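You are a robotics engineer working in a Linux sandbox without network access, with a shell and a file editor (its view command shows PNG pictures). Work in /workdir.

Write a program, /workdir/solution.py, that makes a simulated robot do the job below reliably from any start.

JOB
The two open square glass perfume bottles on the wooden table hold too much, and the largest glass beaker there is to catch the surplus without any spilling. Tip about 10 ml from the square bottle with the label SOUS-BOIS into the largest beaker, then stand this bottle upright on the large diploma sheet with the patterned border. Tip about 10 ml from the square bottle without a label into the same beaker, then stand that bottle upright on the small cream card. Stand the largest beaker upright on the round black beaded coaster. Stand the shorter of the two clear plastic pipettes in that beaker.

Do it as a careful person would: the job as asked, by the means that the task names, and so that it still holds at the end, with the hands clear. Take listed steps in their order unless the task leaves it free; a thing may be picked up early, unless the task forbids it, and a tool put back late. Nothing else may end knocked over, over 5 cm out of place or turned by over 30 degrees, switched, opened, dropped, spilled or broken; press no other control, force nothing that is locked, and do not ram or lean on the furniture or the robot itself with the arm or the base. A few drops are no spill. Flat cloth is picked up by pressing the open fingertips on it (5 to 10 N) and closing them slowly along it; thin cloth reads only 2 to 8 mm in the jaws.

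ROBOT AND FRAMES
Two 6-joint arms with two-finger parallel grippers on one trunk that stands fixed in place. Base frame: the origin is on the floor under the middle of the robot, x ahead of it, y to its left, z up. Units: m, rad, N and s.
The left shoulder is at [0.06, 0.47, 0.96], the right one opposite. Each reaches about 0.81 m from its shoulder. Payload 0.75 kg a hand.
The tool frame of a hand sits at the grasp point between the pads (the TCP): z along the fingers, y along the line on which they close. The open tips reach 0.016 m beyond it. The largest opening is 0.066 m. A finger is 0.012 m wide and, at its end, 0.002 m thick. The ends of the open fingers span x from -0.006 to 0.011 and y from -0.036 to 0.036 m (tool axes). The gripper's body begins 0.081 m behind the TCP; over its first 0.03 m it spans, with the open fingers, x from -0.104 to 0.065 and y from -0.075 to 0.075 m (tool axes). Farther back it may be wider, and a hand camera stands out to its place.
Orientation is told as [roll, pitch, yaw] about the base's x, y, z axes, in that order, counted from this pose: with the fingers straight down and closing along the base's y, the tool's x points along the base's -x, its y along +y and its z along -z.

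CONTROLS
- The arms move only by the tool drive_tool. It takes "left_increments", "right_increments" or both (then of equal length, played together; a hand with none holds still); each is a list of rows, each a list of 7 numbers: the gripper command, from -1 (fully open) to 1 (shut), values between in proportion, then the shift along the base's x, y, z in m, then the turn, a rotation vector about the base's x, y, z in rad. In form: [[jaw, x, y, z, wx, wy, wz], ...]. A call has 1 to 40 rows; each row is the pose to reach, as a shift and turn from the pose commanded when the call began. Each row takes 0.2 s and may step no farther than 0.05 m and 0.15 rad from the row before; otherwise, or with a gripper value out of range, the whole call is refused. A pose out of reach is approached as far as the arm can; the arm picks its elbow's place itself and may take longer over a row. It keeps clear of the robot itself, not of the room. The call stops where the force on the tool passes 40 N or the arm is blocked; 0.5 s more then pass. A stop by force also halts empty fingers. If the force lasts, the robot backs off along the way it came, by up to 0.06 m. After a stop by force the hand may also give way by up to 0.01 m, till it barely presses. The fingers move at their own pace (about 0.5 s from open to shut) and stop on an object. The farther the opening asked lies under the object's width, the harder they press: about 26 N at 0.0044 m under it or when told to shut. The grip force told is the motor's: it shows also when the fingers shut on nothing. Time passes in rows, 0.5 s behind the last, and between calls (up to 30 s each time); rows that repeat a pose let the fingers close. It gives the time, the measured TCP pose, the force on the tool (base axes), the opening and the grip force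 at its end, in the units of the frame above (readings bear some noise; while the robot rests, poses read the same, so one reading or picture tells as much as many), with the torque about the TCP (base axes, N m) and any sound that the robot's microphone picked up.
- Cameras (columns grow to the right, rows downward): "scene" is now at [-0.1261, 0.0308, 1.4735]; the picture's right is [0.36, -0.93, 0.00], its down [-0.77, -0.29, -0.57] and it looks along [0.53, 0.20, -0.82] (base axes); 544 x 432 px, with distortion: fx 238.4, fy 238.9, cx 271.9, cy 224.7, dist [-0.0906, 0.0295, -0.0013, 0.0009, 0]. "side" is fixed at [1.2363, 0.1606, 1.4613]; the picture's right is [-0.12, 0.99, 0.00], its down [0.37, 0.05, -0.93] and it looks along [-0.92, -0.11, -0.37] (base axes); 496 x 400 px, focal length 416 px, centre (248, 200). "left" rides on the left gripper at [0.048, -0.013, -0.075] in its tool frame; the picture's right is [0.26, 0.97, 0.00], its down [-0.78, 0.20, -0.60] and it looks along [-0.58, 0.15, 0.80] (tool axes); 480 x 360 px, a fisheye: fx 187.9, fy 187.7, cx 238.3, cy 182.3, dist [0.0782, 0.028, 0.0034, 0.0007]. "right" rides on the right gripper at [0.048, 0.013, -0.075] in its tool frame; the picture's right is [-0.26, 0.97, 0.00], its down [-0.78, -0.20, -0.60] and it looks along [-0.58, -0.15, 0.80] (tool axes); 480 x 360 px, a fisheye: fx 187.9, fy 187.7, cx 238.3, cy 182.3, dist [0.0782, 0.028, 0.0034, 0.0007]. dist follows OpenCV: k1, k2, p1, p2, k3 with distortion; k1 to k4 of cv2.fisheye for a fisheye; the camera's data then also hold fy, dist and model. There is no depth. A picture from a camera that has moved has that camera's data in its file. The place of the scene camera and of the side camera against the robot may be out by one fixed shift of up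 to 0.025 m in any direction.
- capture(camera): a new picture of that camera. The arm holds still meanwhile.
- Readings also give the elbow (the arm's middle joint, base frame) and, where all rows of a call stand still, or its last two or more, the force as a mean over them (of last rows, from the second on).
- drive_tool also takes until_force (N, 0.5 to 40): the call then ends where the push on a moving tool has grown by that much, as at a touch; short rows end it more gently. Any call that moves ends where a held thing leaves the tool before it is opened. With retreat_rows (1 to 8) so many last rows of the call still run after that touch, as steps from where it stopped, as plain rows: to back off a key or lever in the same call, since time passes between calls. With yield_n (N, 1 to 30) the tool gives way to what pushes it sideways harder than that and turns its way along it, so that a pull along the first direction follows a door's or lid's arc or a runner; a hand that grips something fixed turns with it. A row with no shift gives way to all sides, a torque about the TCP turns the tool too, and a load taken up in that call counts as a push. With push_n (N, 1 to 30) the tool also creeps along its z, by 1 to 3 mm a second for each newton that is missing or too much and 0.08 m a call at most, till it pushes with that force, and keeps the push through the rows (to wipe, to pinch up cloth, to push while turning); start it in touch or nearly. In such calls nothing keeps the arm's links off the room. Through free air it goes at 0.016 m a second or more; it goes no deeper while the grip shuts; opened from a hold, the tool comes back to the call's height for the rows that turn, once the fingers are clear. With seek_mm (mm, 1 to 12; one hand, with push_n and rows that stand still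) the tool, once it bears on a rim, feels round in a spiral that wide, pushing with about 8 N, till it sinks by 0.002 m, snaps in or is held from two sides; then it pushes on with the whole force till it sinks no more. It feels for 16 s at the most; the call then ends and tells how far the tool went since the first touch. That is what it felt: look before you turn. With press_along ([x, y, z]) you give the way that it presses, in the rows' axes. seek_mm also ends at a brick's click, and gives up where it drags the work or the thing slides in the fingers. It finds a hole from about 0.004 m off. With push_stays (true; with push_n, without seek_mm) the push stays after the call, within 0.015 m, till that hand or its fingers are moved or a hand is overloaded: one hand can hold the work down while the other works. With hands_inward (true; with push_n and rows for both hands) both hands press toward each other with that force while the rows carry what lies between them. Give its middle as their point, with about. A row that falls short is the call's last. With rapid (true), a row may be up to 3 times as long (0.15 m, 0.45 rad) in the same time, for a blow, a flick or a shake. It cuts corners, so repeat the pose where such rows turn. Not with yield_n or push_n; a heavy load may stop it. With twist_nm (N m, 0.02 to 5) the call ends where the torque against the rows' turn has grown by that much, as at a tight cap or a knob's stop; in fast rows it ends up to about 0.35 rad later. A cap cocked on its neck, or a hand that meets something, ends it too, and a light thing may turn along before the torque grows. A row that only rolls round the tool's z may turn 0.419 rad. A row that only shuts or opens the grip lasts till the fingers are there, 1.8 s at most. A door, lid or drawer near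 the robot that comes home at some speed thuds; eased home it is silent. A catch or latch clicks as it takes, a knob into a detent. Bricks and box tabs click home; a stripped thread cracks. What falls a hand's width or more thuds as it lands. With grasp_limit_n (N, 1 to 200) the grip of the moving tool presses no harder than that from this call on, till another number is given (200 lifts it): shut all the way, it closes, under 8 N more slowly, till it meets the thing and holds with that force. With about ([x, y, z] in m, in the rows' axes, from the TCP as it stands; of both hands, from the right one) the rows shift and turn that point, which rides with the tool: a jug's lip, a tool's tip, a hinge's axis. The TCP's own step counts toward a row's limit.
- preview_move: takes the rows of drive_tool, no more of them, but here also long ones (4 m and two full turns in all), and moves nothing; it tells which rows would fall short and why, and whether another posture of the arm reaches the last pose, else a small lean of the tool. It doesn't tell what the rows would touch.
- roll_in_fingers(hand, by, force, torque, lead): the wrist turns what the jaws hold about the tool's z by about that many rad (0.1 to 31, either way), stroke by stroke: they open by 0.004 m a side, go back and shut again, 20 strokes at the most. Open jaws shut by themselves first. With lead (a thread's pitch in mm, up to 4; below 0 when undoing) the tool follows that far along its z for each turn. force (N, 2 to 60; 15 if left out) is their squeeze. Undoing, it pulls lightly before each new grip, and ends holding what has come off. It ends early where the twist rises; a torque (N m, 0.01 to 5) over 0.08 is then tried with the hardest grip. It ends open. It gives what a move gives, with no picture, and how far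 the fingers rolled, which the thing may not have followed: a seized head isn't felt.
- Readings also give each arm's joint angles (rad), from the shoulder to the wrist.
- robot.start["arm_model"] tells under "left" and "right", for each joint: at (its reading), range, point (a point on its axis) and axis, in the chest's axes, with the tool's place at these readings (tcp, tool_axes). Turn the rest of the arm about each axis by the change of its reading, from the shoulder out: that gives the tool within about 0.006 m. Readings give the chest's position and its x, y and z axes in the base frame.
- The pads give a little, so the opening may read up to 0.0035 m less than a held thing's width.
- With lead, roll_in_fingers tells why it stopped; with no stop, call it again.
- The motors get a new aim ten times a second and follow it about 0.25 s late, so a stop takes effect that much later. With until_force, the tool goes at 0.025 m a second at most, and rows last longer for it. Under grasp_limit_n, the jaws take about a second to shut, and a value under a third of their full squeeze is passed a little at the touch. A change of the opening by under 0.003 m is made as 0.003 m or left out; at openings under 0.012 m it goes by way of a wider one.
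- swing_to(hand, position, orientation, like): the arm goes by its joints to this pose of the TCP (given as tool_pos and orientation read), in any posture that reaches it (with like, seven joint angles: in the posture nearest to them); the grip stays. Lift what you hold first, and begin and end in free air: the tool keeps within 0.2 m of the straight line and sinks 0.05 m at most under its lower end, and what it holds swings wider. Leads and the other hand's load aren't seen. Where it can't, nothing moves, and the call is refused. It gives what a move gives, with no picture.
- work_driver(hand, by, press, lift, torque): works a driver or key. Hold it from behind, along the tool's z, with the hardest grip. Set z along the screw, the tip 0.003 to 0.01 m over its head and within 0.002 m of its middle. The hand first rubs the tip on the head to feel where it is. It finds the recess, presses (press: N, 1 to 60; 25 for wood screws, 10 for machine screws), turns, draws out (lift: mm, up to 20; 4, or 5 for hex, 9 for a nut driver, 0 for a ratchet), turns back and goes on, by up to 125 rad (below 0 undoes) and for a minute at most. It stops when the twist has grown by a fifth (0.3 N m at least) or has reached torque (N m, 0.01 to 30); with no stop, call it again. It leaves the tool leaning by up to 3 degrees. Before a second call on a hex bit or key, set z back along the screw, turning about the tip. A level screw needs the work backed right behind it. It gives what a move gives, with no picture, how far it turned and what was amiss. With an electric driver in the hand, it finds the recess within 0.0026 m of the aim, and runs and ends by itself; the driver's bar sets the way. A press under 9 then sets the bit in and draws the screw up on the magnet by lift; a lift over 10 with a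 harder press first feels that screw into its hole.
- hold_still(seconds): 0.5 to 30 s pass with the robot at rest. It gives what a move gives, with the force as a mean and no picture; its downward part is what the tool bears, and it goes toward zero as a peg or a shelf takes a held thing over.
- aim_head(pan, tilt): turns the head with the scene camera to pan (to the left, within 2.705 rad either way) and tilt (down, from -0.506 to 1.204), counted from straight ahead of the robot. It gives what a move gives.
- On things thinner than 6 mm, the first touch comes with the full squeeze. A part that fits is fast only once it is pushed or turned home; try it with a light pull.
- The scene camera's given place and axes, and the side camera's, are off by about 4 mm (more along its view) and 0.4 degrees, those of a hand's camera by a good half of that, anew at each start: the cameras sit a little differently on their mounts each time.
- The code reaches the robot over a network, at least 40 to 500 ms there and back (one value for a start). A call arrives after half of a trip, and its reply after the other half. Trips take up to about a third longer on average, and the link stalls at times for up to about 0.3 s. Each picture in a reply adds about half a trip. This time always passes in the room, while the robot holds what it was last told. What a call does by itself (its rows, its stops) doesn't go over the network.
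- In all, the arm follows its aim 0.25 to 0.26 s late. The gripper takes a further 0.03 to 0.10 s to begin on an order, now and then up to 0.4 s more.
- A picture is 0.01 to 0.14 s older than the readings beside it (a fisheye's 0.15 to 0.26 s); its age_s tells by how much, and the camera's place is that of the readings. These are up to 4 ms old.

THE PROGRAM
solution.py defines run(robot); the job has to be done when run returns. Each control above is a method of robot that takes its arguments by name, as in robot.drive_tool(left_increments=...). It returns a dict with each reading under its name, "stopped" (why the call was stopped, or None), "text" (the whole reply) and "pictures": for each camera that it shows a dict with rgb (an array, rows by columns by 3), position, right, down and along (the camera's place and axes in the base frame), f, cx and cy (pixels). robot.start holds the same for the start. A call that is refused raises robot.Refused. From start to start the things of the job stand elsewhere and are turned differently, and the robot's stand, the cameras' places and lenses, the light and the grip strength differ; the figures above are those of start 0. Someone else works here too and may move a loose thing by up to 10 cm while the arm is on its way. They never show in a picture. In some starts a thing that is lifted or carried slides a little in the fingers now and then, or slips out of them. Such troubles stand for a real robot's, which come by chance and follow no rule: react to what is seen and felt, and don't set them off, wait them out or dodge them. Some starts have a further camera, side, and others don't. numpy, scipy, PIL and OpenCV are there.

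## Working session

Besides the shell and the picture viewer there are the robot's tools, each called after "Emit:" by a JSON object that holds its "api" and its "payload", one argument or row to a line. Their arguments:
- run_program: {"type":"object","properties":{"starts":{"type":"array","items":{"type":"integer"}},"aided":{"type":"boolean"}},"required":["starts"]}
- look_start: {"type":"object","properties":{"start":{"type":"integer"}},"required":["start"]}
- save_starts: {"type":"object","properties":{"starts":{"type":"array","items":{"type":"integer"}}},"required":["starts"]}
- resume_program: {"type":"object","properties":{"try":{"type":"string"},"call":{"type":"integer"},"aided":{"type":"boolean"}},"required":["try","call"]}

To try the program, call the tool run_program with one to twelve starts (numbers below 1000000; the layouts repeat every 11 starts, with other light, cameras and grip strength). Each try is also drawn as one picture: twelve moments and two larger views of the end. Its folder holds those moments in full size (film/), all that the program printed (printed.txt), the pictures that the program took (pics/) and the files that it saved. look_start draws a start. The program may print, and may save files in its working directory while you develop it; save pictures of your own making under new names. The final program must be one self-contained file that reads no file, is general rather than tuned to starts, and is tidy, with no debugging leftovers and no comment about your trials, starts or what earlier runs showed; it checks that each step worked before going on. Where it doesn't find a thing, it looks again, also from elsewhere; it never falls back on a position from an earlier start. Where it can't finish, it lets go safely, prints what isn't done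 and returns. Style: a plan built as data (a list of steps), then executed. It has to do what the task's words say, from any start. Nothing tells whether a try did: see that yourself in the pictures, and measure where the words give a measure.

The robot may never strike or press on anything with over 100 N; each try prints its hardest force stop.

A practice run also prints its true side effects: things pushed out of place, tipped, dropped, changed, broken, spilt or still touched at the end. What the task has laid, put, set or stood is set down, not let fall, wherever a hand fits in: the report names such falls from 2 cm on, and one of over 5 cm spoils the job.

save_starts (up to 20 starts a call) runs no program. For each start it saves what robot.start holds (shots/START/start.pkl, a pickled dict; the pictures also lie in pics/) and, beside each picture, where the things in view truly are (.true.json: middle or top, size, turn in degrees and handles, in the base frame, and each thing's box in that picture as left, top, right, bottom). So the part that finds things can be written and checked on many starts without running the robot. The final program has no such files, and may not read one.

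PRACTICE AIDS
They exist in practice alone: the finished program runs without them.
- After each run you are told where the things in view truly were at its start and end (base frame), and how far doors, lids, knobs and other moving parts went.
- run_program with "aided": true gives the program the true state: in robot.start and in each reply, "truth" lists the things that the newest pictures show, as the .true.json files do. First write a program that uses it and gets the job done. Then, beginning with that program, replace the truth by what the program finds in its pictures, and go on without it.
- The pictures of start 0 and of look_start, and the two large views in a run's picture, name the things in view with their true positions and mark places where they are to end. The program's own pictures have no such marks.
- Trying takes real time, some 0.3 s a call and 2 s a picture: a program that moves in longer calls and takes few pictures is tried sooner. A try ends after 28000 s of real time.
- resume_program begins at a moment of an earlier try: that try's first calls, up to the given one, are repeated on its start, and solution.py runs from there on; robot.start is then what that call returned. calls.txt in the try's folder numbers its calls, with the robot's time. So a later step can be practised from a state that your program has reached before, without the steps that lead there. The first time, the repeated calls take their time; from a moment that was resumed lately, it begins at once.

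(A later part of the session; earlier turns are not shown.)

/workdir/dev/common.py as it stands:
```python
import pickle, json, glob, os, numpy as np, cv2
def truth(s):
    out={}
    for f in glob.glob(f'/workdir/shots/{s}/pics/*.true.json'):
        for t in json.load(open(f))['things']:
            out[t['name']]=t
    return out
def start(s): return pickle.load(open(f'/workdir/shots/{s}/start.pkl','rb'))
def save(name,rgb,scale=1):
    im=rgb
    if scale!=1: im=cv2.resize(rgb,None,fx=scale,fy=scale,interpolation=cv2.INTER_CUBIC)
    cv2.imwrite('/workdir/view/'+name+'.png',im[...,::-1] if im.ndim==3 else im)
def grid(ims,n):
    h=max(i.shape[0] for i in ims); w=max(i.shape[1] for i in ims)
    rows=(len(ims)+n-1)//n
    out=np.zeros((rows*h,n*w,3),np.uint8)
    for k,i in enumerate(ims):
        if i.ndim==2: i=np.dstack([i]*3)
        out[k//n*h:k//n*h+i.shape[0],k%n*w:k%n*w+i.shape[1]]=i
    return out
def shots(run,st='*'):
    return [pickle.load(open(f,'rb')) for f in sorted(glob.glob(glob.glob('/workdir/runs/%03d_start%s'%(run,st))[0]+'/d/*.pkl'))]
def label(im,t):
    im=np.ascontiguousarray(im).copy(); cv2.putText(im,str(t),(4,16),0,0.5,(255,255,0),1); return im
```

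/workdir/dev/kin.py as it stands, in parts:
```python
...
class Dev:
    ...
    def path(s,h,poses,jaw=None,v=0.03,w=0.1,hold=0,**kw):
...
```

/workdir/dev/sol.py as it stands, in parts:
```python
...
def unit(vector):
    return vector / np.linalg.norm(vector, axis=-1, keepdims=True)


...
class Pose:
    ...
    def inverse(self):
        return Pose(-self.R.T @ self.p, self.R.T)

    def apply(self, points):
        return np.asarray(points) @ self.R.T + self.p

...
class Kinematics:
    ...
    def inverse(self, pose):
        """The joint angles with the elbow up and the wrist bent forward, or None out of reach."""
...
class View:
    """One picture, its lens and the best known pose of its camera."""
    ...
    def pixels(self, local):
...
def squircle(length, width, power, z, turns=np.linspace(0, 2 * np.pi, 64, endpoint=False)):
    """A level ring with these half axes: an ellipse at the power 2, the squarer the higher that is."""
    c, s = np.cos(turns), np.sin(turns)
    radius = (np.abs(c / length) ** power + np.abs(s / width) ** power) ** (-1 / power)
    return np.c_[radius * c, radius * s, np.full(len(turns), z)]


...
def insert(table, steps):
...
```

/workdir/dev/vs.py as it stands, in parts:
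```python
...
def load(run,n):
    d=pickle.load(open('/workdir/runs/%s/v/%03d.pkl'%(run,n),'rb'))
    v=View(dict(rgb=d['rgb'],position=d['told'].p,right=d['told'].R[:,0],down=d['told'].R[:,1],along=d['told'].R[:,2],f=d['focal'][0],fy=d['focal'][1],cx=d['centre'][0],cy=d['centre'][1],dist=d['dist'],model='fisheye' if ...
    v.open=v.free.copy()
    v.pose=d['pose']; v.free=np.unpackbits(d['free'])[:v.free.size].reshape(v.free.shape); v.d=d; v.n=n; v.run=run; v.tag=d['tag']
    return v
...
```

```bash
cd /workdir; ls runs | tail -30; ls runs/017_start31; cat dev/wrap.py; cat runs/017_start31/log.txt | tail -60
```

```text
014_start16
014_start17
014_start18
014_start19
014_start20
014_start21
016_start2
016_start22
016_start23
016_start24
016_start25
016_start26
016_start27
016_start28
016_start29
016_start30
016_start31
016_start32
017_start31
017_start35
017_start36
017_start38
017_start39
017_start41
017_start42
017_start43
017_start46
017_start52
017_start53
017_start54
calls.txt
ck
film
film.png
force.txt
log.txt
pics
printed.txt
solution.py
v
"""Development wrapper: logs calls, pictures, truth and checkpoints."""
import sol, pickle, os, sys, time, traceback, copy, numpy as np
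from sol import *
np.set_printoptions(precision=3,suppress=True,linewidth=200)
NAMES={'diploma':'diploma card','card':'scent test card','coaster':'beaded black coaster','long pipette':'long plastic pipette','short pipette':'short plastic pipette','beaker':'large glass beaker','labelled bottle':'Sous-Bois perfume bottle','plain bottle':'unlabelled perfume bottle'}
class Rec:
    def __init__(s,robot,n=0): s.r=robot; s.start=robot.start; s.Refused=robot.Refused; s.n=n; s.truth={}; s.clock=0; s.last=None
    def __getattr__(s,name):
        if name.startswith('__'): raise AttributeError(name)
        f=getattr(s.r,name)
        def g(**k):
            rep=f(**k); s.n+=1; s.clock=rep.get('clock',s.clock); s.last=rep
            if name=='capture': s.truth={t['name']:t for t in rep.get('truth') or []}
            if name=='drive_tool':
                side='left' if 'left_increments' in k else 'right'; h=[h for h in S['table'].hands if h.side==side][0]
                open('force.txt','a').write('%d %s %.3f %.1f %d\n'%(s.n,side,h.arm.inverse(told_pose(rep,side))[2]-h.arm.crook,np.linalg.norm(rep[side+'_ft_force']),bool(rep.get('stopped'))))
            if rep.get('stopped'): log('STOPPED',rep['stopped'],rep['text'][:60].replace('\n',' '))
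            return rep
        return g
S=dict(t0=time.time(),pic=0,depth=0)
def log(*a):
    r=S.get('rec'); print('[%4d %5.0f %4.0f]'%(r.n,r.clock,time.time()-S['t0']),'  '*S['depth'],*a)
def deg(p): return round(float(np.degrees(bearing(p.R[:,0]))))
def short(a):
    if isinstance(a,Thing): return a.name
    if isinstance(a,Hand): return a.side
    if isinstance(a,(float,np.floating)): return '%.3f'%a
    if isinstance(a,(int,str)): return str(a)
    if isinstance(a,list) and a and isinstance(a[0],Thing): return str([t.name for t in a])
    return ''
def traced(owner,name,after=None):
    f=getattr(owner,name)
    def g(*a,**k):
        log(name,*filter(None,map(short,a))); S['depth']+=1
        try:
            r=f(*a,**k)
            if after: after(r,*a)
            return r
        except Trouble as e: log('Trouble',e); raise
        finally: S['depth']-=1
    setattr(owner,name,g)
    if owner is sol and name in sol.ACTIONS: sol.ACTIONS[name]=g
def keep(view,tag,hand=None,**more):
    T=S['table']; n=S['pic']; S['pic']+=1
    d=dict(rgb=view.rgb,free=np.packbits(view.free),told=view.told,pose=view.pose,focal=view.focal,centre=view.centre,dist=view.dist,fisheye=view.fisheye,tag=tag,call=S['rec'].n,truth=S['rec'].truth,z=T.z,
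           things={k:t.pose for k,t in T.things.items()},**more)
    if hand: d.update(side=hand.side,tool=hand.pose,lens=hand.arm.lens(),hold=hand.hold,load=hand.load and hand.load.name,gap=hand.gap)
    pickle.dump(d,open('v/%03d.pkl'%n,'wb')); return n
def held_error(hand):
    t=S['rec'].truth.get(NAMES[hand.load.name])
    if not t: return ''
    P=hand.pose@hand.hold.inverse(); pip=hand.load.shape is SHORT_PIPETTE
    c=P.apply([0,0,0.006 if pip else hand.load.shape.height/2])
    return 'held err %s tilt %.1f true %s yaw %d true %s gap %.4f'%(np.round((np.array(t['centre'])-c)*1000,0),np.degrees(np.arccos(np.clip(-P.R[2,0] if pip else P.R[2,2],-1,1))),t['tilt'],deg(P),t['yaw'],hand.gap)
def install():
    os.makedirs('v',exist_ok=True); os.makedirs('ck',exist_ok=True)
    look,down,pres=Table.look,Table.look_down,sol.presence
    def look2(T,hand):
        v=look(T,hand)
        if T.grain:
            n=keep(v,S.get('tag','')or sys._getframe(1).f_code.co_name,hand); log('look',n,hand.side,hand.pose.p,held_error(hand) if hand.load else '')
        return v
    def down2(T):
        v=down(T); keep(v,'head'); return v
    def pres2(shape,views,pose):
        r=pres(shape,views,pose); name=[t.name for t in S['table'].things.values() if t.pose is pose]
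        t=S['rec'].truth.get(NAMES[name[0]]) if name else None
        log('presence',name,'fit %.2f share %.2f'%r,'off',t and np.round((np.array(t['centre'])-pose.p)[:2]*1000)); return r
    Table.look,Table.look_down,sol.presence=look2,down2,pres2
    def things(r,T,*a):
        log('z %.4f fence %.3f'%(T.z,T.fence),[(t.name,t.pose.p[:2],deg(t.pose)) for t in T.things.values()])
    traced(Table,'survey',things); traced(sol,'read_labels',things); traced(Table,'find',things)
    traced(sol,'take',lambda h,*a:log('took with',h.side,'pitch %.0f'%np.degrees(np.arctan2(-h.hold.R[2,2],-h.hold.R[2,0])),'gap',h.gap,h.hold.p))
    traced(sol,'set_down',lambda r,T,h,u:log('set',[(t.name,t.pose.p,deg(t.pose)) for t in T.things.values() if t.shape in GRIPS]))
    traced(Pour,'tip'); traced(Pour,'arrive',lambda r,p:log('station az %.0f'%np.degrees(p.station[0]),p.station[1],'ease %.2f backdrop %.3f'%(p.ease(STEEPEST),p.backdrop(p.station))))
    traced(sol,'shows_pipette',lambda r,*a:log(r))
    hb,ml=HeldBottle.hold,HeldBottle.millilitres
    def hb2(b,h0):
        f,h=hb(b,h0); m=h0@h.inverse(); c=0.0355*UP; log('hold fit %.2f change'%f,np.round(np.r_[(m.apply(c)-c)*1000,np.degrees(rotvec(m.R))],1),'ml',np.round([ml(b,v,h) for v in b.views],1)); return f,h
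    HeldBottle.hold=hb2
    for n in ('pour','stand','insert','recover','relaying','within_reach'): traced(sol,n)
    slide=Hand.slide
    def slide2(h,pose,*a,**k):
        slide(h,pose,*a,**k); e=h.pose.offset_from(pose); log('slide',h.side,k.get('touching',''),np.round(e[:3]*1000,1),np.round(np.degrees(e[3:]),1),'F',np.round(S['rec'].last[h.side+'_ft_force']))
    Hand.slide=slide2
    co=sol.attempt
    def co2(T,action,*a,**k):
        if a and len(a[0])<len(PLAN): checkpoint('step%d'%(len(PLAN)-len(a[0])-2)); log('STEP',a[0][0])
        return co(T,action,*a,**k)
    sol.attempt=co2
    dose=Pour.dose; gauge=Pour.gauge
    def gauge2(p):
        r=gauge(p); log('GAUGE %.1f'%r,p.hand.load.name,'poured %.1f'%((p.hand.load.filled or r)-r)); return r
    Pour.gauge=gauge2
    wait=Hand.wait
    def wait2(h,s):
        wait(h,s)
        if h.load and s>1: log('reached %.1f'%np.degrees(np.arccos((h.pose@h.hold.inverse()).R[2,2])))
    Hand.wait=wait2
    init=Table.__init__
    def init2(T,*a): init(T,*a); S['table']=T
    Table.__init__=init2
def checkpoint(name):
    T=S['table']
    d=dict(call=S['rec'].n,attrs={k:v for k,v in vars(T).items() if k not in('robot','things','hands','views')},
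        things={n:{k:v for k,v in vars(t).items() if k!='shape'} for n,t in T.things.items()},
        hands=[{k:(v.name if k=='load' and v else v) for k,v in vars(h).items() if k!='robot'} for h in T.hands])
    pickle.dump(d,open('ck/%s.pkl'%name,'wb')); log('checkpoint',name,'call',d['call'])
def restore(path,rec):
    d=pickle.load(open(path,'rb')); T=Table.__new__(Table); vars(T).update(d['attrs']); T.top=T.top if T.top.shape!=T.grain.known.shape else np.pad(T.top,1); T.robot=rec; rec.n=d['call']; T.views=[]; T.random=np.random.default_rng(0); T.repeats=0
    T.things={n:Thing(n,THINGS[n]) for n in THINGS}
    for n,t in T.things.items(): vars(t).update(d['things'][n])
    T.hands=[]
    for a in d['hands']:
        h=Hand.__new__(Hand); vars(h).update(a); h.robot=rec; h.load=a['load'] and T.things[a['load']]; T.hands.append(h)
    S['table']=T; return T
def begin(robot):
    sys.stdout=open('log.txt','w',buffering=1); S['rec']=Rec(robot); S['t0']=time.time(); install(); return S['rec']
def run(robot):
    try: sol.run(begin(robot))
    except Exception: traceback.print_exc(file=sys.stdout)
    log('end')
def resume(robot,run,step,last=6):
    try:
        T=restore('/workdir/runs/%s/ck/step%d.pkl'%(run,step),begin(robot))
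        for k in range(step+2,last+2):
            if not sol.attempt(T,sol.ACTIONS[PLAN[k].action],PLAN[k:]): break
        sol.attempt(T,sol.withdraw)
    except Exception: traceback.print_exc(file=sys.stdout)
    log('end')

def inject(slips=(),moves=()):
    """Test faults: slips = names dropped just after their first lift; moves = (step, name) whose believed pose is spoiled."""
    slips=list(slips); moves=list(moves); rng=np.random.default_rng(1); slide=Hand.slide
    def slide2(h,pose,*a,**k):
        if h.load and h.load.name in slips and pose.p[2]>h.pose.p[2]+0.03:
            t=h.load; slips.remove(t.name); log('INJECT slip',t.name)
            slide(h,h.pose.shifted(0.022*UP)); h.load=None; h.grip(t.grip.opening); slide(h,h.pose.backed(0.06)); h.grip(0,t.grip.force); h.load=t
            log('empty gap',h.gap); raise Trouble('injected slip')
        slide(h,pose,*a,**k)
    Hand.slide=slide2; attempt=sol.attempt
    def attempt2(T,action,*a):
        for m in [m for m in moves if a and m[0]==len(PLAN)-len(a[0])-2]:
            t=T.things[m[1]]
            for _ in range(200):
                p=standing(t.pose.p+rng.uniform(0.05,0.1)*heading(rng.uniform(0,6.3)),t.pose.p[2],bearing(t.pose.R[:,0])+rng.uniform(-.4,.4)); pts=p.apply(t.shape.body())
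                if T.inland(pts).min()>0.005 and all(o.inset(pts).max()<-0.02 for o in T.things.values() if o is not t): log('INJECT move',t.name,t.pose.p,'->',p.p); t.pose=p; break
        return attempt(T,action,*a)
    sol.attempt=attempt2
[ 134   399 1631]      slide left False [ 0.6 -0.  -1.1] [0.1 0.1 0.2] F [ 0. -1. -8.]
[ 135   401 1641]      slide left  [-1.5  1.1  9. ] [-0.7 -0.4  0.2] F [-8. 11. -2.]
[ 136   403 1647]      slide left True [-0.8 -1.4  1.2] [-0.5 -0.2 -0.3] F [-10.  10.  -2.]
[ 138   408 1678]      slide left  [-0.2 -0.1 -3.7] [ 0.3 -0.  -0.6] F [-15.  16. -10.]
[ 138   408 1678]      took with left pitch 59 gap 0.0064 [-0.017  0.03   0.082]
[ 138   408 1678]    set_down left
[ 140   416 1725]      look 28 left [0.34  0.235 1.15 ] held err [ 4. -3. -2.] tilt 3.0 true 4 yaw -180 true 179.0 gap 0.0054
[ 141   416 1729]      presence ['coaster'] fit 0.88 share 1.00 off [ 2. -1.]
[ 141   416 1730]      presence ['short pipette'] fit 0.77 share 1.00 off [ 2. -1.]
[ 141   416 1730]      presence ['plain bottle'] fit 0.59 share 1.00 off [ 2. -3.]
[ 144   435 1801]      slide left False [ 0.2 -1.5  2.3] [-0.4 -0.7  0.1] F [ -8.  17. -10.]
[ 145   437 1809]      slide left True [0.1 0.1 0.6] [-0.   0.   0.2] F [ 1. -3.  6.]
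[ 146   439 1815]      slide left True [-0.1  0.3  0.1] [0. 0. 0.] F [ 0. -3.  6.]
[ 147   440 1821]      slide left True [-0.   0.4  0.5] [-0.   0.1  0. ] F [ 1. -4.  5.]
[ 148   442 1828]      slide left True [-0.8  0.3  1.6] [-0.1  0.1  0.1] F [ 0. -6.  9.]
[ 149   443 1835]      slide left True [-1.3 -0.7  2.5] [-0.2 -0.   0.1] F [-0. -6. 10.]
[ 150   444 1841]      slide left True [-1.8 -1.2  5.5] [-0.4 -0.3 -0. ] F [ -0. -12.  17.]
[ 152   450 1863]      slide left  [1.4 0.1 1.6] [-0.3 -0.   0.2] F [-4. 16. -6.]
[ 152   450 1863]      set [('short pipette', array([ 0.39 , -0.048,  0.941]), 0), ('beaker', array([0.347, 0.1  , 0.948]), 2), ('labelled bottle', array([0.353, 0.413, 0.942]), 77), ('plain bottle', array([0.468, 0.111, 0.942]), -90)]
[ 154   452 1876]    look 30 left [0.31  0.103 1.153] 
[ 155   452 1883]    presence ['coaster'] fit 0.75 share 1.00 off [6. 0.]
[ 155   452 1883]    presence ['short pipette'] fit 0.89 share 1.00 off [ 2. -1.]
[ 155   452 1883]    presence ['beaker'] fit 0.43 share 1.00 off [11.  1.]
[ 155   452 1884]    presence ['plain bottle'] fit 0.40 share 0.88 off [ 2. -3.]
[ 155   452 1884]  checkpoint step5 call 155
[ 155   452 1884]  STEP Step(action='insert', thing='short pipette', target='beaker', millilitres=0)
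[ 155   452 1884]  insert
[ 155   452 1884]    take short pipette
[ 158   464 1929]      look 32 right [ 0.338 -0.062  1.074] 
[ 159   464 1934]      presence ['short pipette'] fit 0.91 share 1.00 off [ 2. -1.]
[ 159   464 1935]      presence ['beaker'] fit 0.33 share 1.00 off [11.  1.]
[ 159   464 1935]      presence ['plain bottle'] fit 0.37 share 1.00 off [ 2. -3.]
[ 162   471 1959]      slide right False [-0.   0.5  0.5] [ 0.  0. -0.] F [ 6. 20.  1.]
[ 163   474 1969]      slide right  [-1.9 -0.8  8. ] [ 0.9 -0.1  0.1] F [-0.  1.  6.]
[ 164   476 1976]      slide right True [-0.  -0.3  0.6] [ 0.1 -0.3  0. ] F [ -8. -18.   3.]
[ 166   481 1999]      slide right  [ 1.4 -0.6 -9.3] [-1.  -0.1 -0.2] F [ 0. -2. -8.]
[ 166   481 1999]      took with right pitch 55 gap 0.0115 [-0.057  0.     0.018]
[ 166   481 1999]    set_down right
[ 168   485 2021]      look 34 right [ 0.36  -0.044  1.105] held err [ 2. -1. -2.] tilt 90.4 true 89 yaw 30 true -60.0 gap 0.0115
[ 169   485 2026]      presence ['coaster'] fit 0.80 share 1.00 off [6. 0.]
[ 169   485 2027]      presence [] fit 0.80 share 1.00 off None
[ 169   485 2027]      presence ['beaker'] fit 0.32 share 1.00 off [11.  1.]
[ 169   485 2027]      presence [] fit 0.36 share 1.00 off None
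[ 169   485 2027]      presence ['plain bottle'] fit 0.41 share 1.00 off [ 2. -3.]
[ 172   506 2109]      slide right False [-0.7 -0.4  2.9] [-0.2 -0.2 -0. ] F [2. 1. 8.]
[ 173   509 2123]      slide right True [ 2.7 -1.  -2.6] [-0.2  0.4 -0.8] F [1. 0. 5.]
[ 174   511 2129]      slide right True [ 1.5 -1.2 -1.7] [-0.2  0.3 -0.8] F [2. 1. 6.]
[ 175   512 2134]      slide right True [ 1.6 -1.2 -1.1] [-0.2  0.2 -0.8] F [2. 2. 6.]
[ 176   514 2143]      slide right True [ 2.  -1.3  1.3] [ 0.1  0.3 -1. ] F [2. 2. 8.]
[ 177   515 2155]      slide right True [ 2.1 -1.7  5.2] [ 0.6  0.4 -1.2] F [3. 3. 9.]
[ 179   520 2181]      slide right  [ 2.7  0.5 -8.6] [-0.3  0.7 -1.2] F [13. 14. -2.]
[ 179   520 2181]      set [('short pipette', array([0.349, 0.09 , 1.024]), 90), ('beaker', array([0.347, 0.1  , 0.948]), 2), ('labelled bottle', array([0.353, 0.413, 0.942]), 77), ('plain bottle', array([0.468, 0.111, 0.942]), -90)]
[ 182   530 2224]    look 36 right [ 0.299 -0.004  1.195] 
[ 183   530 2229]    presence ['coaster'] fit 0.79 share 1.00 off [6. 0.]
[ 183   530 2230]    presence [] fit 0.79 share 1.00 off None
[ 183   530 2230]    presence ['beaker'] fit 0.26 share 1.00 off [11.  1.]
[ 183   530 2231]    presence ['plain bottle'] fit 0.34 share 1.00 off [ 2. -3.]
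[ 183   530 2231]    shows_pipette
[ 183   530 2231]      True
[ 184   538 2255]  end
```

View /workdir/runs/017_start31/film.png

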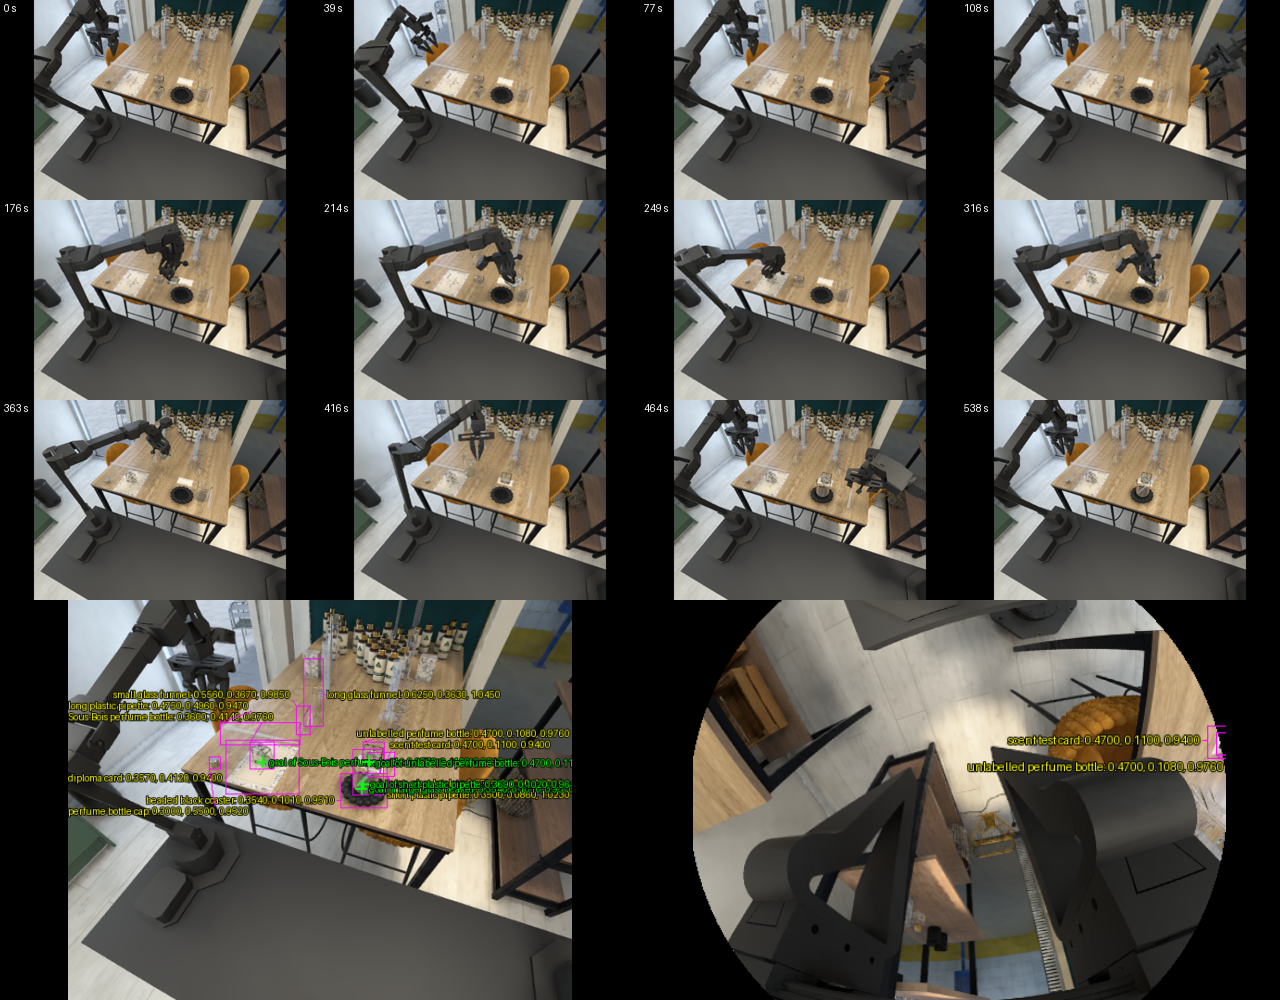

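```bash
cd /workdir/dev; cat t_s1.py; python t_s1.py b31 017_start31:28,30,32,36; python - <<'E'
import pickle,sys
sys.path.insert(0,'/workdir/dev')
import sol
for n in (28,30,36):
    d=pickle.load(open('/workdir/runs/017_start31/v/%03d.pkl'%n,'rb'))
    for k in ('large glass beaker','beaded black coaster'):
        print(n,d['truth'].get(k))
E
```

```text
import sol,pickle,glob,sys
from common import *
def L(r,n): return pickle.load(open('/workdir/runs/%s/v/%03d.pkl'%(r,n),'rb'))
if __name__=='__main__':
    ims=[]
    for a in sys.argv[2:]:
        r,ns=a.split(':')
        for n in ns.split(','):
            n=int(n)
            if n<0: n+=len(glob.glob('/workdir/runs/%s/v/*'%r))
            ims.append(label(L(r,n)['rgb'],'%s %d'%(r,n)))
    save(sys.argv[1],grid(ims,3))
28 {'name': 'large glass beaker', 'centre': [0.328, 0.263, 1.114], 'size': [0.072, 0.072, 0.095], 'yaw': 179.0, 'tilt': 4, 'foot_top_z': [1.064, 1.165]}
28 {'name': 'beaded black coaster', 'centre': [0.35, 0.1, 0.951], 'size': [0.125, 0.125, 0.021], 'yaw': -90.0, 'tilt': 0, 'foot_top_z': [0.94, 0.961]}
30 {'name': 'large glass beaker', 'centre': [0.358, 0.101, 1.0], 'size': [0.072, 0.072, 0.095], 'yaw': 10.0, 'tilt': 14, 'foot_top_z': [0.944, 1.057]}
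30 {'name': 'beaded black coaster', 'centre': [0.354, 0.101, 0.951], 'size': [0.125, 0.125, 0.021], 'yaw': -91.0, 'tilt': 0, 'foot_top_z': [0.94, 0.961]}
36 {'name': 'large glass beaker', 'centre': [0.358, 0.101, 1.0], 'size': [0.072, 0.072, 0.095], 'yaw': 9.0, 'tilt': 14, 'foot_top_z': [0.944, 1.056]}
36 {'name': 'beaded black coaster', 'centre': [0.354, 0.101, 0.951], 'size': [0.125, 0.125, 0.021], 'yaw': -91.0, 'tilt': 0, 'foot_top_z': [0.94, 0.961]}
```

View /workdir/view/b31.png

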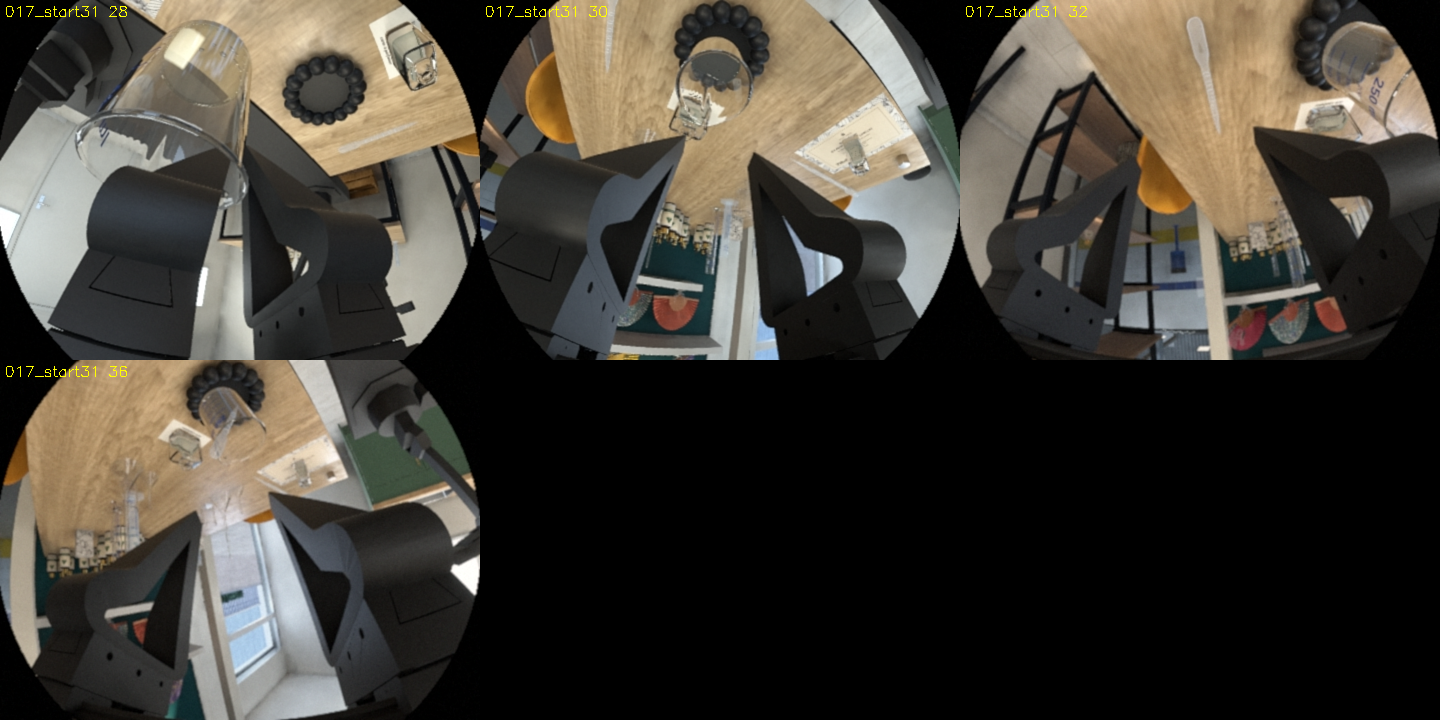

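```bash
cd /workdir/dev; cat > t_b1.py <<'E'
import sol,pickle,glob,sys,re,numpy as np
np.set_printoptions(precision=1,suppress=True,linewidth=200)
for r in sorted(glob.glob('/workdir/runs/01[3467]_start*')):
    fs=sorted(glob.glob(r+'/v/*.pkl'))
    held=None; after=None
    for f in fs:
        d=pickle.load(open(f,'rb'))
        if d.get('load')=='beaker': held=d; after=None
        elif held is not None and after is None and d.get('side'): after=d
    if held is None or after is None: print(r,'none'); continue
    P=held['tool']@held['hold'].inverse(); t=held['truth'].get('large glass beaker')
    c0=held['truth'].get('beaded black coaster'); c1=after['truth'].get('beaded black coaster'); b=after['truth'].get('large glass beaker')
    if not(t and c0 and c1 and b): print(r,'notruth'); continue
    e=(np.array(t['centre'])-P.apply([0,0,0.0475]))*1000
    H=held['hold']; pitch=np.degrees(np.arctan2(-H.R[2,2],np.hypot(*H.R[:2,2])))
    # error in the frame: along closing direction (radial, outward), tangential
    out=P.R@sol.unit(H.p*[1,1,0]); tang=np.cross([0,0,1],out)
    print(r[14:],held['side'][0],'pitch %.0f'%pitch,'gap %.4f'%held['gap'],'err out/tan/z',np.array([e@out,e@tang,e[2]]),'tilt %.1f true %d'%(np.degrees(np.arccos(P.R[2,2])),t['tilt']),'coaster err',(np.array(c0['centre'])-held['things']['coaster'].p)[:2]*1000,'moved',(np.array(c1['centre'])-c0['centre'])[:2]*1000,'beaker off',(np.array(b['centre'])-c1['centre'])[:2]*1000,'tilt',b['tilt'],b['centre'][2])
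E
OMP_NUM_THREADS=1 python t_b1.py
```

```text
013_start0 l pitch 70 gap 0.0050 err out/tan/z [-1.3  2.9  1.6] tilt 7.0 true 9 coaster err [-1. -4.] moved [0. 0.] beaker off [-1.  0.] tilt 0 0.995
/workdir/runs/013_start1 none
013_start10 l pitch 70 gap 0.0034 err out/tan/z [-2.7  5.1  5. ] tilt 6.6 true 10 coaster err [-4.  0.] moved [0. 0.] beaker off [2. 0.] tilt 0 0.995
/workdir/runs/013_start2 none
013_start3 r pitch 90 gap 0.0040 err out/tan/z [-1.3  4.9 -1.7] tilt 16.4 true 16 coaster err [ 2.5 -1. ] moved [-2. -1.] beaker off [-1. -2.] tilt 0 0.995
013_start4 l pitch 70 gap 0.0046 err out/tan/z [ 2.5  0.1 -1.1] tilt 6.6 true 9 coaster err [ 0.5 -3. ] moved [0. 0.] beaker off [1. 2.] tilt 0 0.995
013_start5 l pitch 60 gap 0.0063 err out/tan/z [-0.7 -2.8  0.7] tilt 3.2 true 3 coaster err [1.  1.5] moved [0. 0.] beaker off [-1.  2.] tilt 0 0.995
013_start6 r pitch 90 gap 0.0040 err out/tan/z [ 1.4 -5.  -1.5] tilt 16.3 true 17 coaster err [7. 1.] moved [-1.  0.] beaker off [-3. -1.] tilt 0 0.995
013_start7 r pitch 90 gap 0.0038 err out/tan/z [ 0.  -2.  -0.1] tilt 16.3 true 16 coaster err [4.5 0.5] moved [0. 0.] beaker off [-3.  0.] tilt 0 0.995
/workdir/runs/013_start8 none
/workdir/runs/013_start9 none
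014_start11 l pitch 70 gap 0.0038 err out/tan/z [ 8.4 -2.1  0.3] tilt 4.3 true 3 coaster err [-1.  -5.5] moved [0. 0.] beaker off [-1. -2.] tilt 0 0.995
014_start12 r pitch 90 gap 0.0029 err out/tan/z [ 2.4  6.9 -0.4] tilt 15.7 true 15 coaster err [-1.  0.] moved [ 0. -2.] beaker off [-1. -2.] tilt 0 0.995
014_start13 r pitch 90 gap 0.0022 err out/tan/z [ 1.5  9.2 -0.6] tilt 15.1 true 15 coaster err [-3. -4.] moved [0. 0.] beaker off [-3.  0.] tilt 0 0.995
014_start14 r pitch 90 gap 0.0038 err out/tan/z [-1.   5.  -0.8] tilt 16.2 true 17 coaster err [ 1. -2.] moved [ 0. -1.] beaker off [ 2. -1.] tilt 0 0.995
014_start15 l pitch 60 gap 0.0048 err out/tan/z [-0.2  4.6  0.9] tilt 3.0 true 5 coaster err [-1.5 -3.5] moved [0. 0.] beaker off [ 1. -2.] tilt 0 0.995
014_start16 l pitch 60 gap 0.0065 err out/tan/z [ 2.  -2.1  0.6] tilt 3.4 true 4 coaster err [-1.5 -0.5] moved [0. 0.] beaker off [-1.  2.] tilt 0 0.995
014_start17 r pitch 90 gap 0.0039 err out/tan/z [-2.9 -3.1 -2.5] tilt 16.4 true 17 coaster err [6.5 1. ] moved [-1. -2.] beaker off [-2. -2.] tilt 0 0.995
014_start18 r pitch 90 gap 0.0038 err out/tan/z [-0.1 -3.1 -0.9] tilt 15.8 true 16 coaster err [6.  0.5] moved [-1. -1.] beaker off [-3.  0.] tilt 0 0.995
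014_start19 l pitch 60 gap 0.0065 err out/tan/z [-1.6  5.7  1.9] tilt 3.0 true 4 coaster err [2. 5.] moved [0. 0.] beaker off [2. 0.] tilt 0 0.995
014_start20 l pitch 60 gap 0.0053 err out/tan/z [6.5 5.  0.6] tilt 3.5 true 2 coaster err [ 2.5 -1. ] moved [1. 0.] beaker off [ 2. -1.] tilt 0 0.995
014_start21 l pitch 60 gap 0.0050 err out/tan/z [ 0.3 -4.2  4.5] tilt 2.9 true 6 coaster err [-5.   0.5] moved [0. 0.] beaker off [-1. -1.] tilt 0 0.995
016_start2 r pitch 90 gap 0.0027 err out/tan/z [-0.3 11.9  1.5] tilt 15.3 true 15 coaster err [-3. -4.] moved [ 0. -1.] beaker off [ 0. -2.] tilt 0 0.995
016_start22 l pitch 70 gap 0.0032 err out/tan/z [ 7.3 -1.8  0.8] tilt 3.4 true 4 coaster err [-0.5 -5.5] moved [0. 0.] beaker off [-1. -2.] tilt 0 0.995
016_start23 r pitch 90 gap 0.0023 err out/tan/z [ 0.7  6.7 -1.2] tilt 14.9 true 11 coaster err [-2. -1.] moved [-1. -2.] beaker off [ 0. -2.] tilt 0 0.995
016_start24 r pitch 90 gap 0.0022 err out/tan/z [  0.1   8.7 -12.7] tilt 14.8 true 11 coaster err [-3.5 -4. ] moved [-1. -2.] beaker off [-1. -2.] tilt 0 0.995
016_start25 r pitch 90 gap 0.0036 err out/tan/z [-0.9  6.2 -1.4] tilt 16.5 true 16 coaster err [ 0.9 -3. ] moved [1. 0.] beaker off [ 2. -2.] tilt 0 0.995
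016_start26 l pitch 60 gap 0.0062 err out/tan/z [-0.2  3.  -3. ] tilt 3.2 true 4 coaster err [ 1.  -3.5] moved [0. 0.] beaker off [2. 2.] tilt 0 0.995
016_start27 l pitch 60 gap 0.0033 err out/tan/z [-0.7  0.7 -0.4] tilt 5.4 true 14 coaster err [0. 1.] moved [0. 0.] beaker off [-1. -1.] tilt 0 0.995
016_start28 r pitch 90 gap 0.0036 err out/tan/z [-3.  -3.7 -2.2] tilt 16.8 true 17 coaster err [7.  0.5] moved [-1. -1.] beaker off [-2. -1.] tilt 0 0.995
016_start29 r pitch 90 gap 0.0023 err out/tan/z [-1.7 -5.5  0.5] tilt 16.2 true 16 coaster err [ 4.5 -0. ] moved [0. 0.] beaker off [1. 3.] tilt 0 0.995
016_start30 l pitch 60 gap 0.0063 err out/tan/z [-1.   5.4  1.6] tilt 2.4 true 2 coaster err [1.5 5. ] moved [0. 0.] beaker off [3. 0.] tilt 0 0.995
016_start31 l pitch 60 gap 0.0062 err out/tan/z [ 4.9  4.5 -0.2] tilt 3.3 true 4 coaster err [ 1.  -0.5] moved [3. 0.] beaker off [ 0. -1.] tilt 0 0.995
016_start32 l pitch 60 gap 0.0064 err out/tan/z [-1.  -1.2  4.1] tilt 2.3 true 6 coaster err [-4.5  1. ] moved [0. 0.] beaker off [2. 0.] tilt 0 0.995
017_start31 l pitch 59 gap 0.0054 err out/tan/z [ 4.7  1.7 -1.8] tilt 3.0 true 4 coaster err [ 1.5 -1. ] moved [4. 1.] beaker off [4. 0.] tilt 14 1.0
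017_start35 r pitch 90 gap 0.0027 err out/tan/z [-1.  10.2 -4.6] tilt 15.5 true 18 coaster err [-3. -3.] moved [0. 0.] beaker off [ 0. -3.] tilt 0 0.995
017_start36 r pitch 80 gap 0.0039 err out/tan/z [ 0.3 -1.9 -0.5] tilt 5.6 true 6 coaster err [ 2. -2.] moved [-1.  0.] beaker off [-2. -2.] tilt 0 0.995
017_start38 l pitch 60 gap 0.0065 err out/tan/z [ 1.2 -3.9 -0.1] tilt 3.4 true 3 coaster err [-0.5  0.5] moved [0. 0.] beaker off [-1.  2.] tilt 0 0.995
017_start39 r pitch 90 gap 0.0038 err out/tan/z [-3.2 -2.6 -1.1] tilt 17.0 true 18 coaster err [7.  0.5] moved [ 0. -1.] beaker off [-2. -3.] tilt 0 0.995
017_start41 l pitch 60 gap 0.0051 err out/tan/z [-2.   5.1  2.2] tilt 2.1 true 5 coaster err [1.  4.5] moved [0. 0.] beaker off [ 1. -1.] tilt 0 0.995
017_start42 l pitch 60 gap 0.0051 err out/tan/z [ 1.7  2.7 -1.5] tilt 2.8 true 2 coaster err [ 2. -2.] moved [0. 0.] beaker off [-1.  0.] tilt 0 0.995
017_start43 l pitch 60 gap 0.0046 err out/tan/z [ 1.  -4.8  2.4] tilt 2.5 true 3 coaster err [-4.5  0.5] moved [0. 0.] beaker off [ 2. -1.] tilt 0 0.995
017_start46 r pitch 90 gap 0.0024 err out/tan/z [0.8 9.9 1.3] tilt 15.7 true 16 coaster err [-3.5 -6.5] moved [0. 0.] beaker off [-1.  1.] tilt 0 0.995
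017_start52 l pitch 60 gap 0.0060 err out/tan/z [0.5 5.3 0.8] tilt 2.7 true 1 coaster err [1.5 4.5] moved [0. 0.] beaker off [1. 1.] tilt 0 0.995
017_start53 l pitch 60 gap 0.0064 err out/tan/z [5.4 5.8 1. ] tilt 2.5 true 3 coaster err [ 2.5 -1. ] moved [0. 0.] beaker off [-2. -1.] tilt 0 0.995
017_start54 l pitch 60 gap 0.0047 err out/tan/z [ 0.3 -5.   4. ] tilt 2.5 true 5 coaster err [-5.  1.] moved [ 0. -1.] beaker off [-1. -2.] tilt 0 0.995
```

```bash
cd /workdir/dev; cat common.py | head -60; cat > t_b2.py <<'E'
import sol,pickle,glob,sys,re,numpy as np,cv2
from common import *
from sol import *
def mkview(d):
    v=View.__new__(View); v.rgb=d['rgb']; v.told=d['told']; v.pose=d['pose']; v.focal=d['focal']; v.centre=d['centre']; v.dist=d['dist']; v.fisheye=d['fisheye']
    v.channels=np.log(v.rgb.astype(np.float32)+8); v.light=v.channels.mean(-1); v.pale=v.channels[...,2]-v.channels[...,0]
    v.free=np.unpackbits(d['free'])[:v.light.size].reshape(v.light.shape); return v
def collect():
    out=[]
    for r in sorted(glob.glob('/workdir/runs/01[3467]_start*')):
        held=None; after=None; head=None
        for f in sorted(glob.glob(r+'/v/*.pkl')):
            d=pickle.load(open(f,'rb'))
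            if d.get('load')=='beaker': held=d; after=None; head=None
            elif held is not None and after is None and d.get('side'): after=d
            elif after is not None and head is None and d['tag']=='head': head=d
        if held and after: out.append((r[14:],held,after,head))
    return out
if __name__=='__main__':
    data=collect(); pickle.dump(data,open('cache/beakers.pkl','wb'))
    ims=[]
    for name,d,_,_ in data[1::8]:
        v=mkview(d); eye=d['hold']@d['lens']; im=cv2.resize(d['rgb'],None,fx=2,fy=2,interpolation=cv2.INTER_CUBIC)
        for r,z in ((0.0357,0.095),(0.034,0.001)):
            for p in v.pixels(eye.inverse().apply(squircle(r,r,2,z)))[::2]: cv2.circle(im,(int(p[0]*2+.5),int(p[1]*2+.5)),1,(255,0,0),-1)
        ims.append(label(im[:520,130:830],name))
    save('b2',grid(ims,3))
E
OMP_NUM_THREADS=1 python t_b2.py
```

```text
import pickle, json, glob, os, numpy as np, cv2
def truth(s):
    out={}
    for f in glob.glob(f'/workdir/shots/{s}/pics/*.true.json'):
        for t in json.load(open(f))['things']:
            out[t['name']]=t
    return out
def start(s): return pickle.load(open(f'/workdir/shots/{s}/start.pkl','rb'))
def save(name,rgb,scale=1):
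    im=rgb
    if scale!=1: im=cv2.resize(rgb,None,fx=scale,fy=scale,interpolation=cv2.INTER_CUBIC)
    cv2.imwrite('/workdir/view/'+name+'.png',im[...,::-1] if im.ndim==3 else im)
def grid(ims,n):
    h=max(i.shape[0] for i in ims); w=max(i.shape[1] for i in ims)
    rows=(len(ims)+n-1)//n
    out=np.zeros((rows*h,n*w,3),np.uint8)
    for k,i in enumerate(ims):
        if i.ndim==2: i=np.dstack([i]*3)
        out[k//n*h:k//n*h+i.shape[0],k%n*w:k%n*w+i.shape[1]]=i
    return out
def shots(run,st='*'):
    return [pickle.load(open(f,'rb')) for f in sorted(glob.glob(glob.glob('/workdir/runs/%03d_start%s'%(run,st))[0]+'/d/*.pkl'))]
def label(im,t):
    im=np.ascontiguousarray(im).copy(); cv2.putText(im,str(t),(4,16),0,0.5,(255,255,0),1); return im
```

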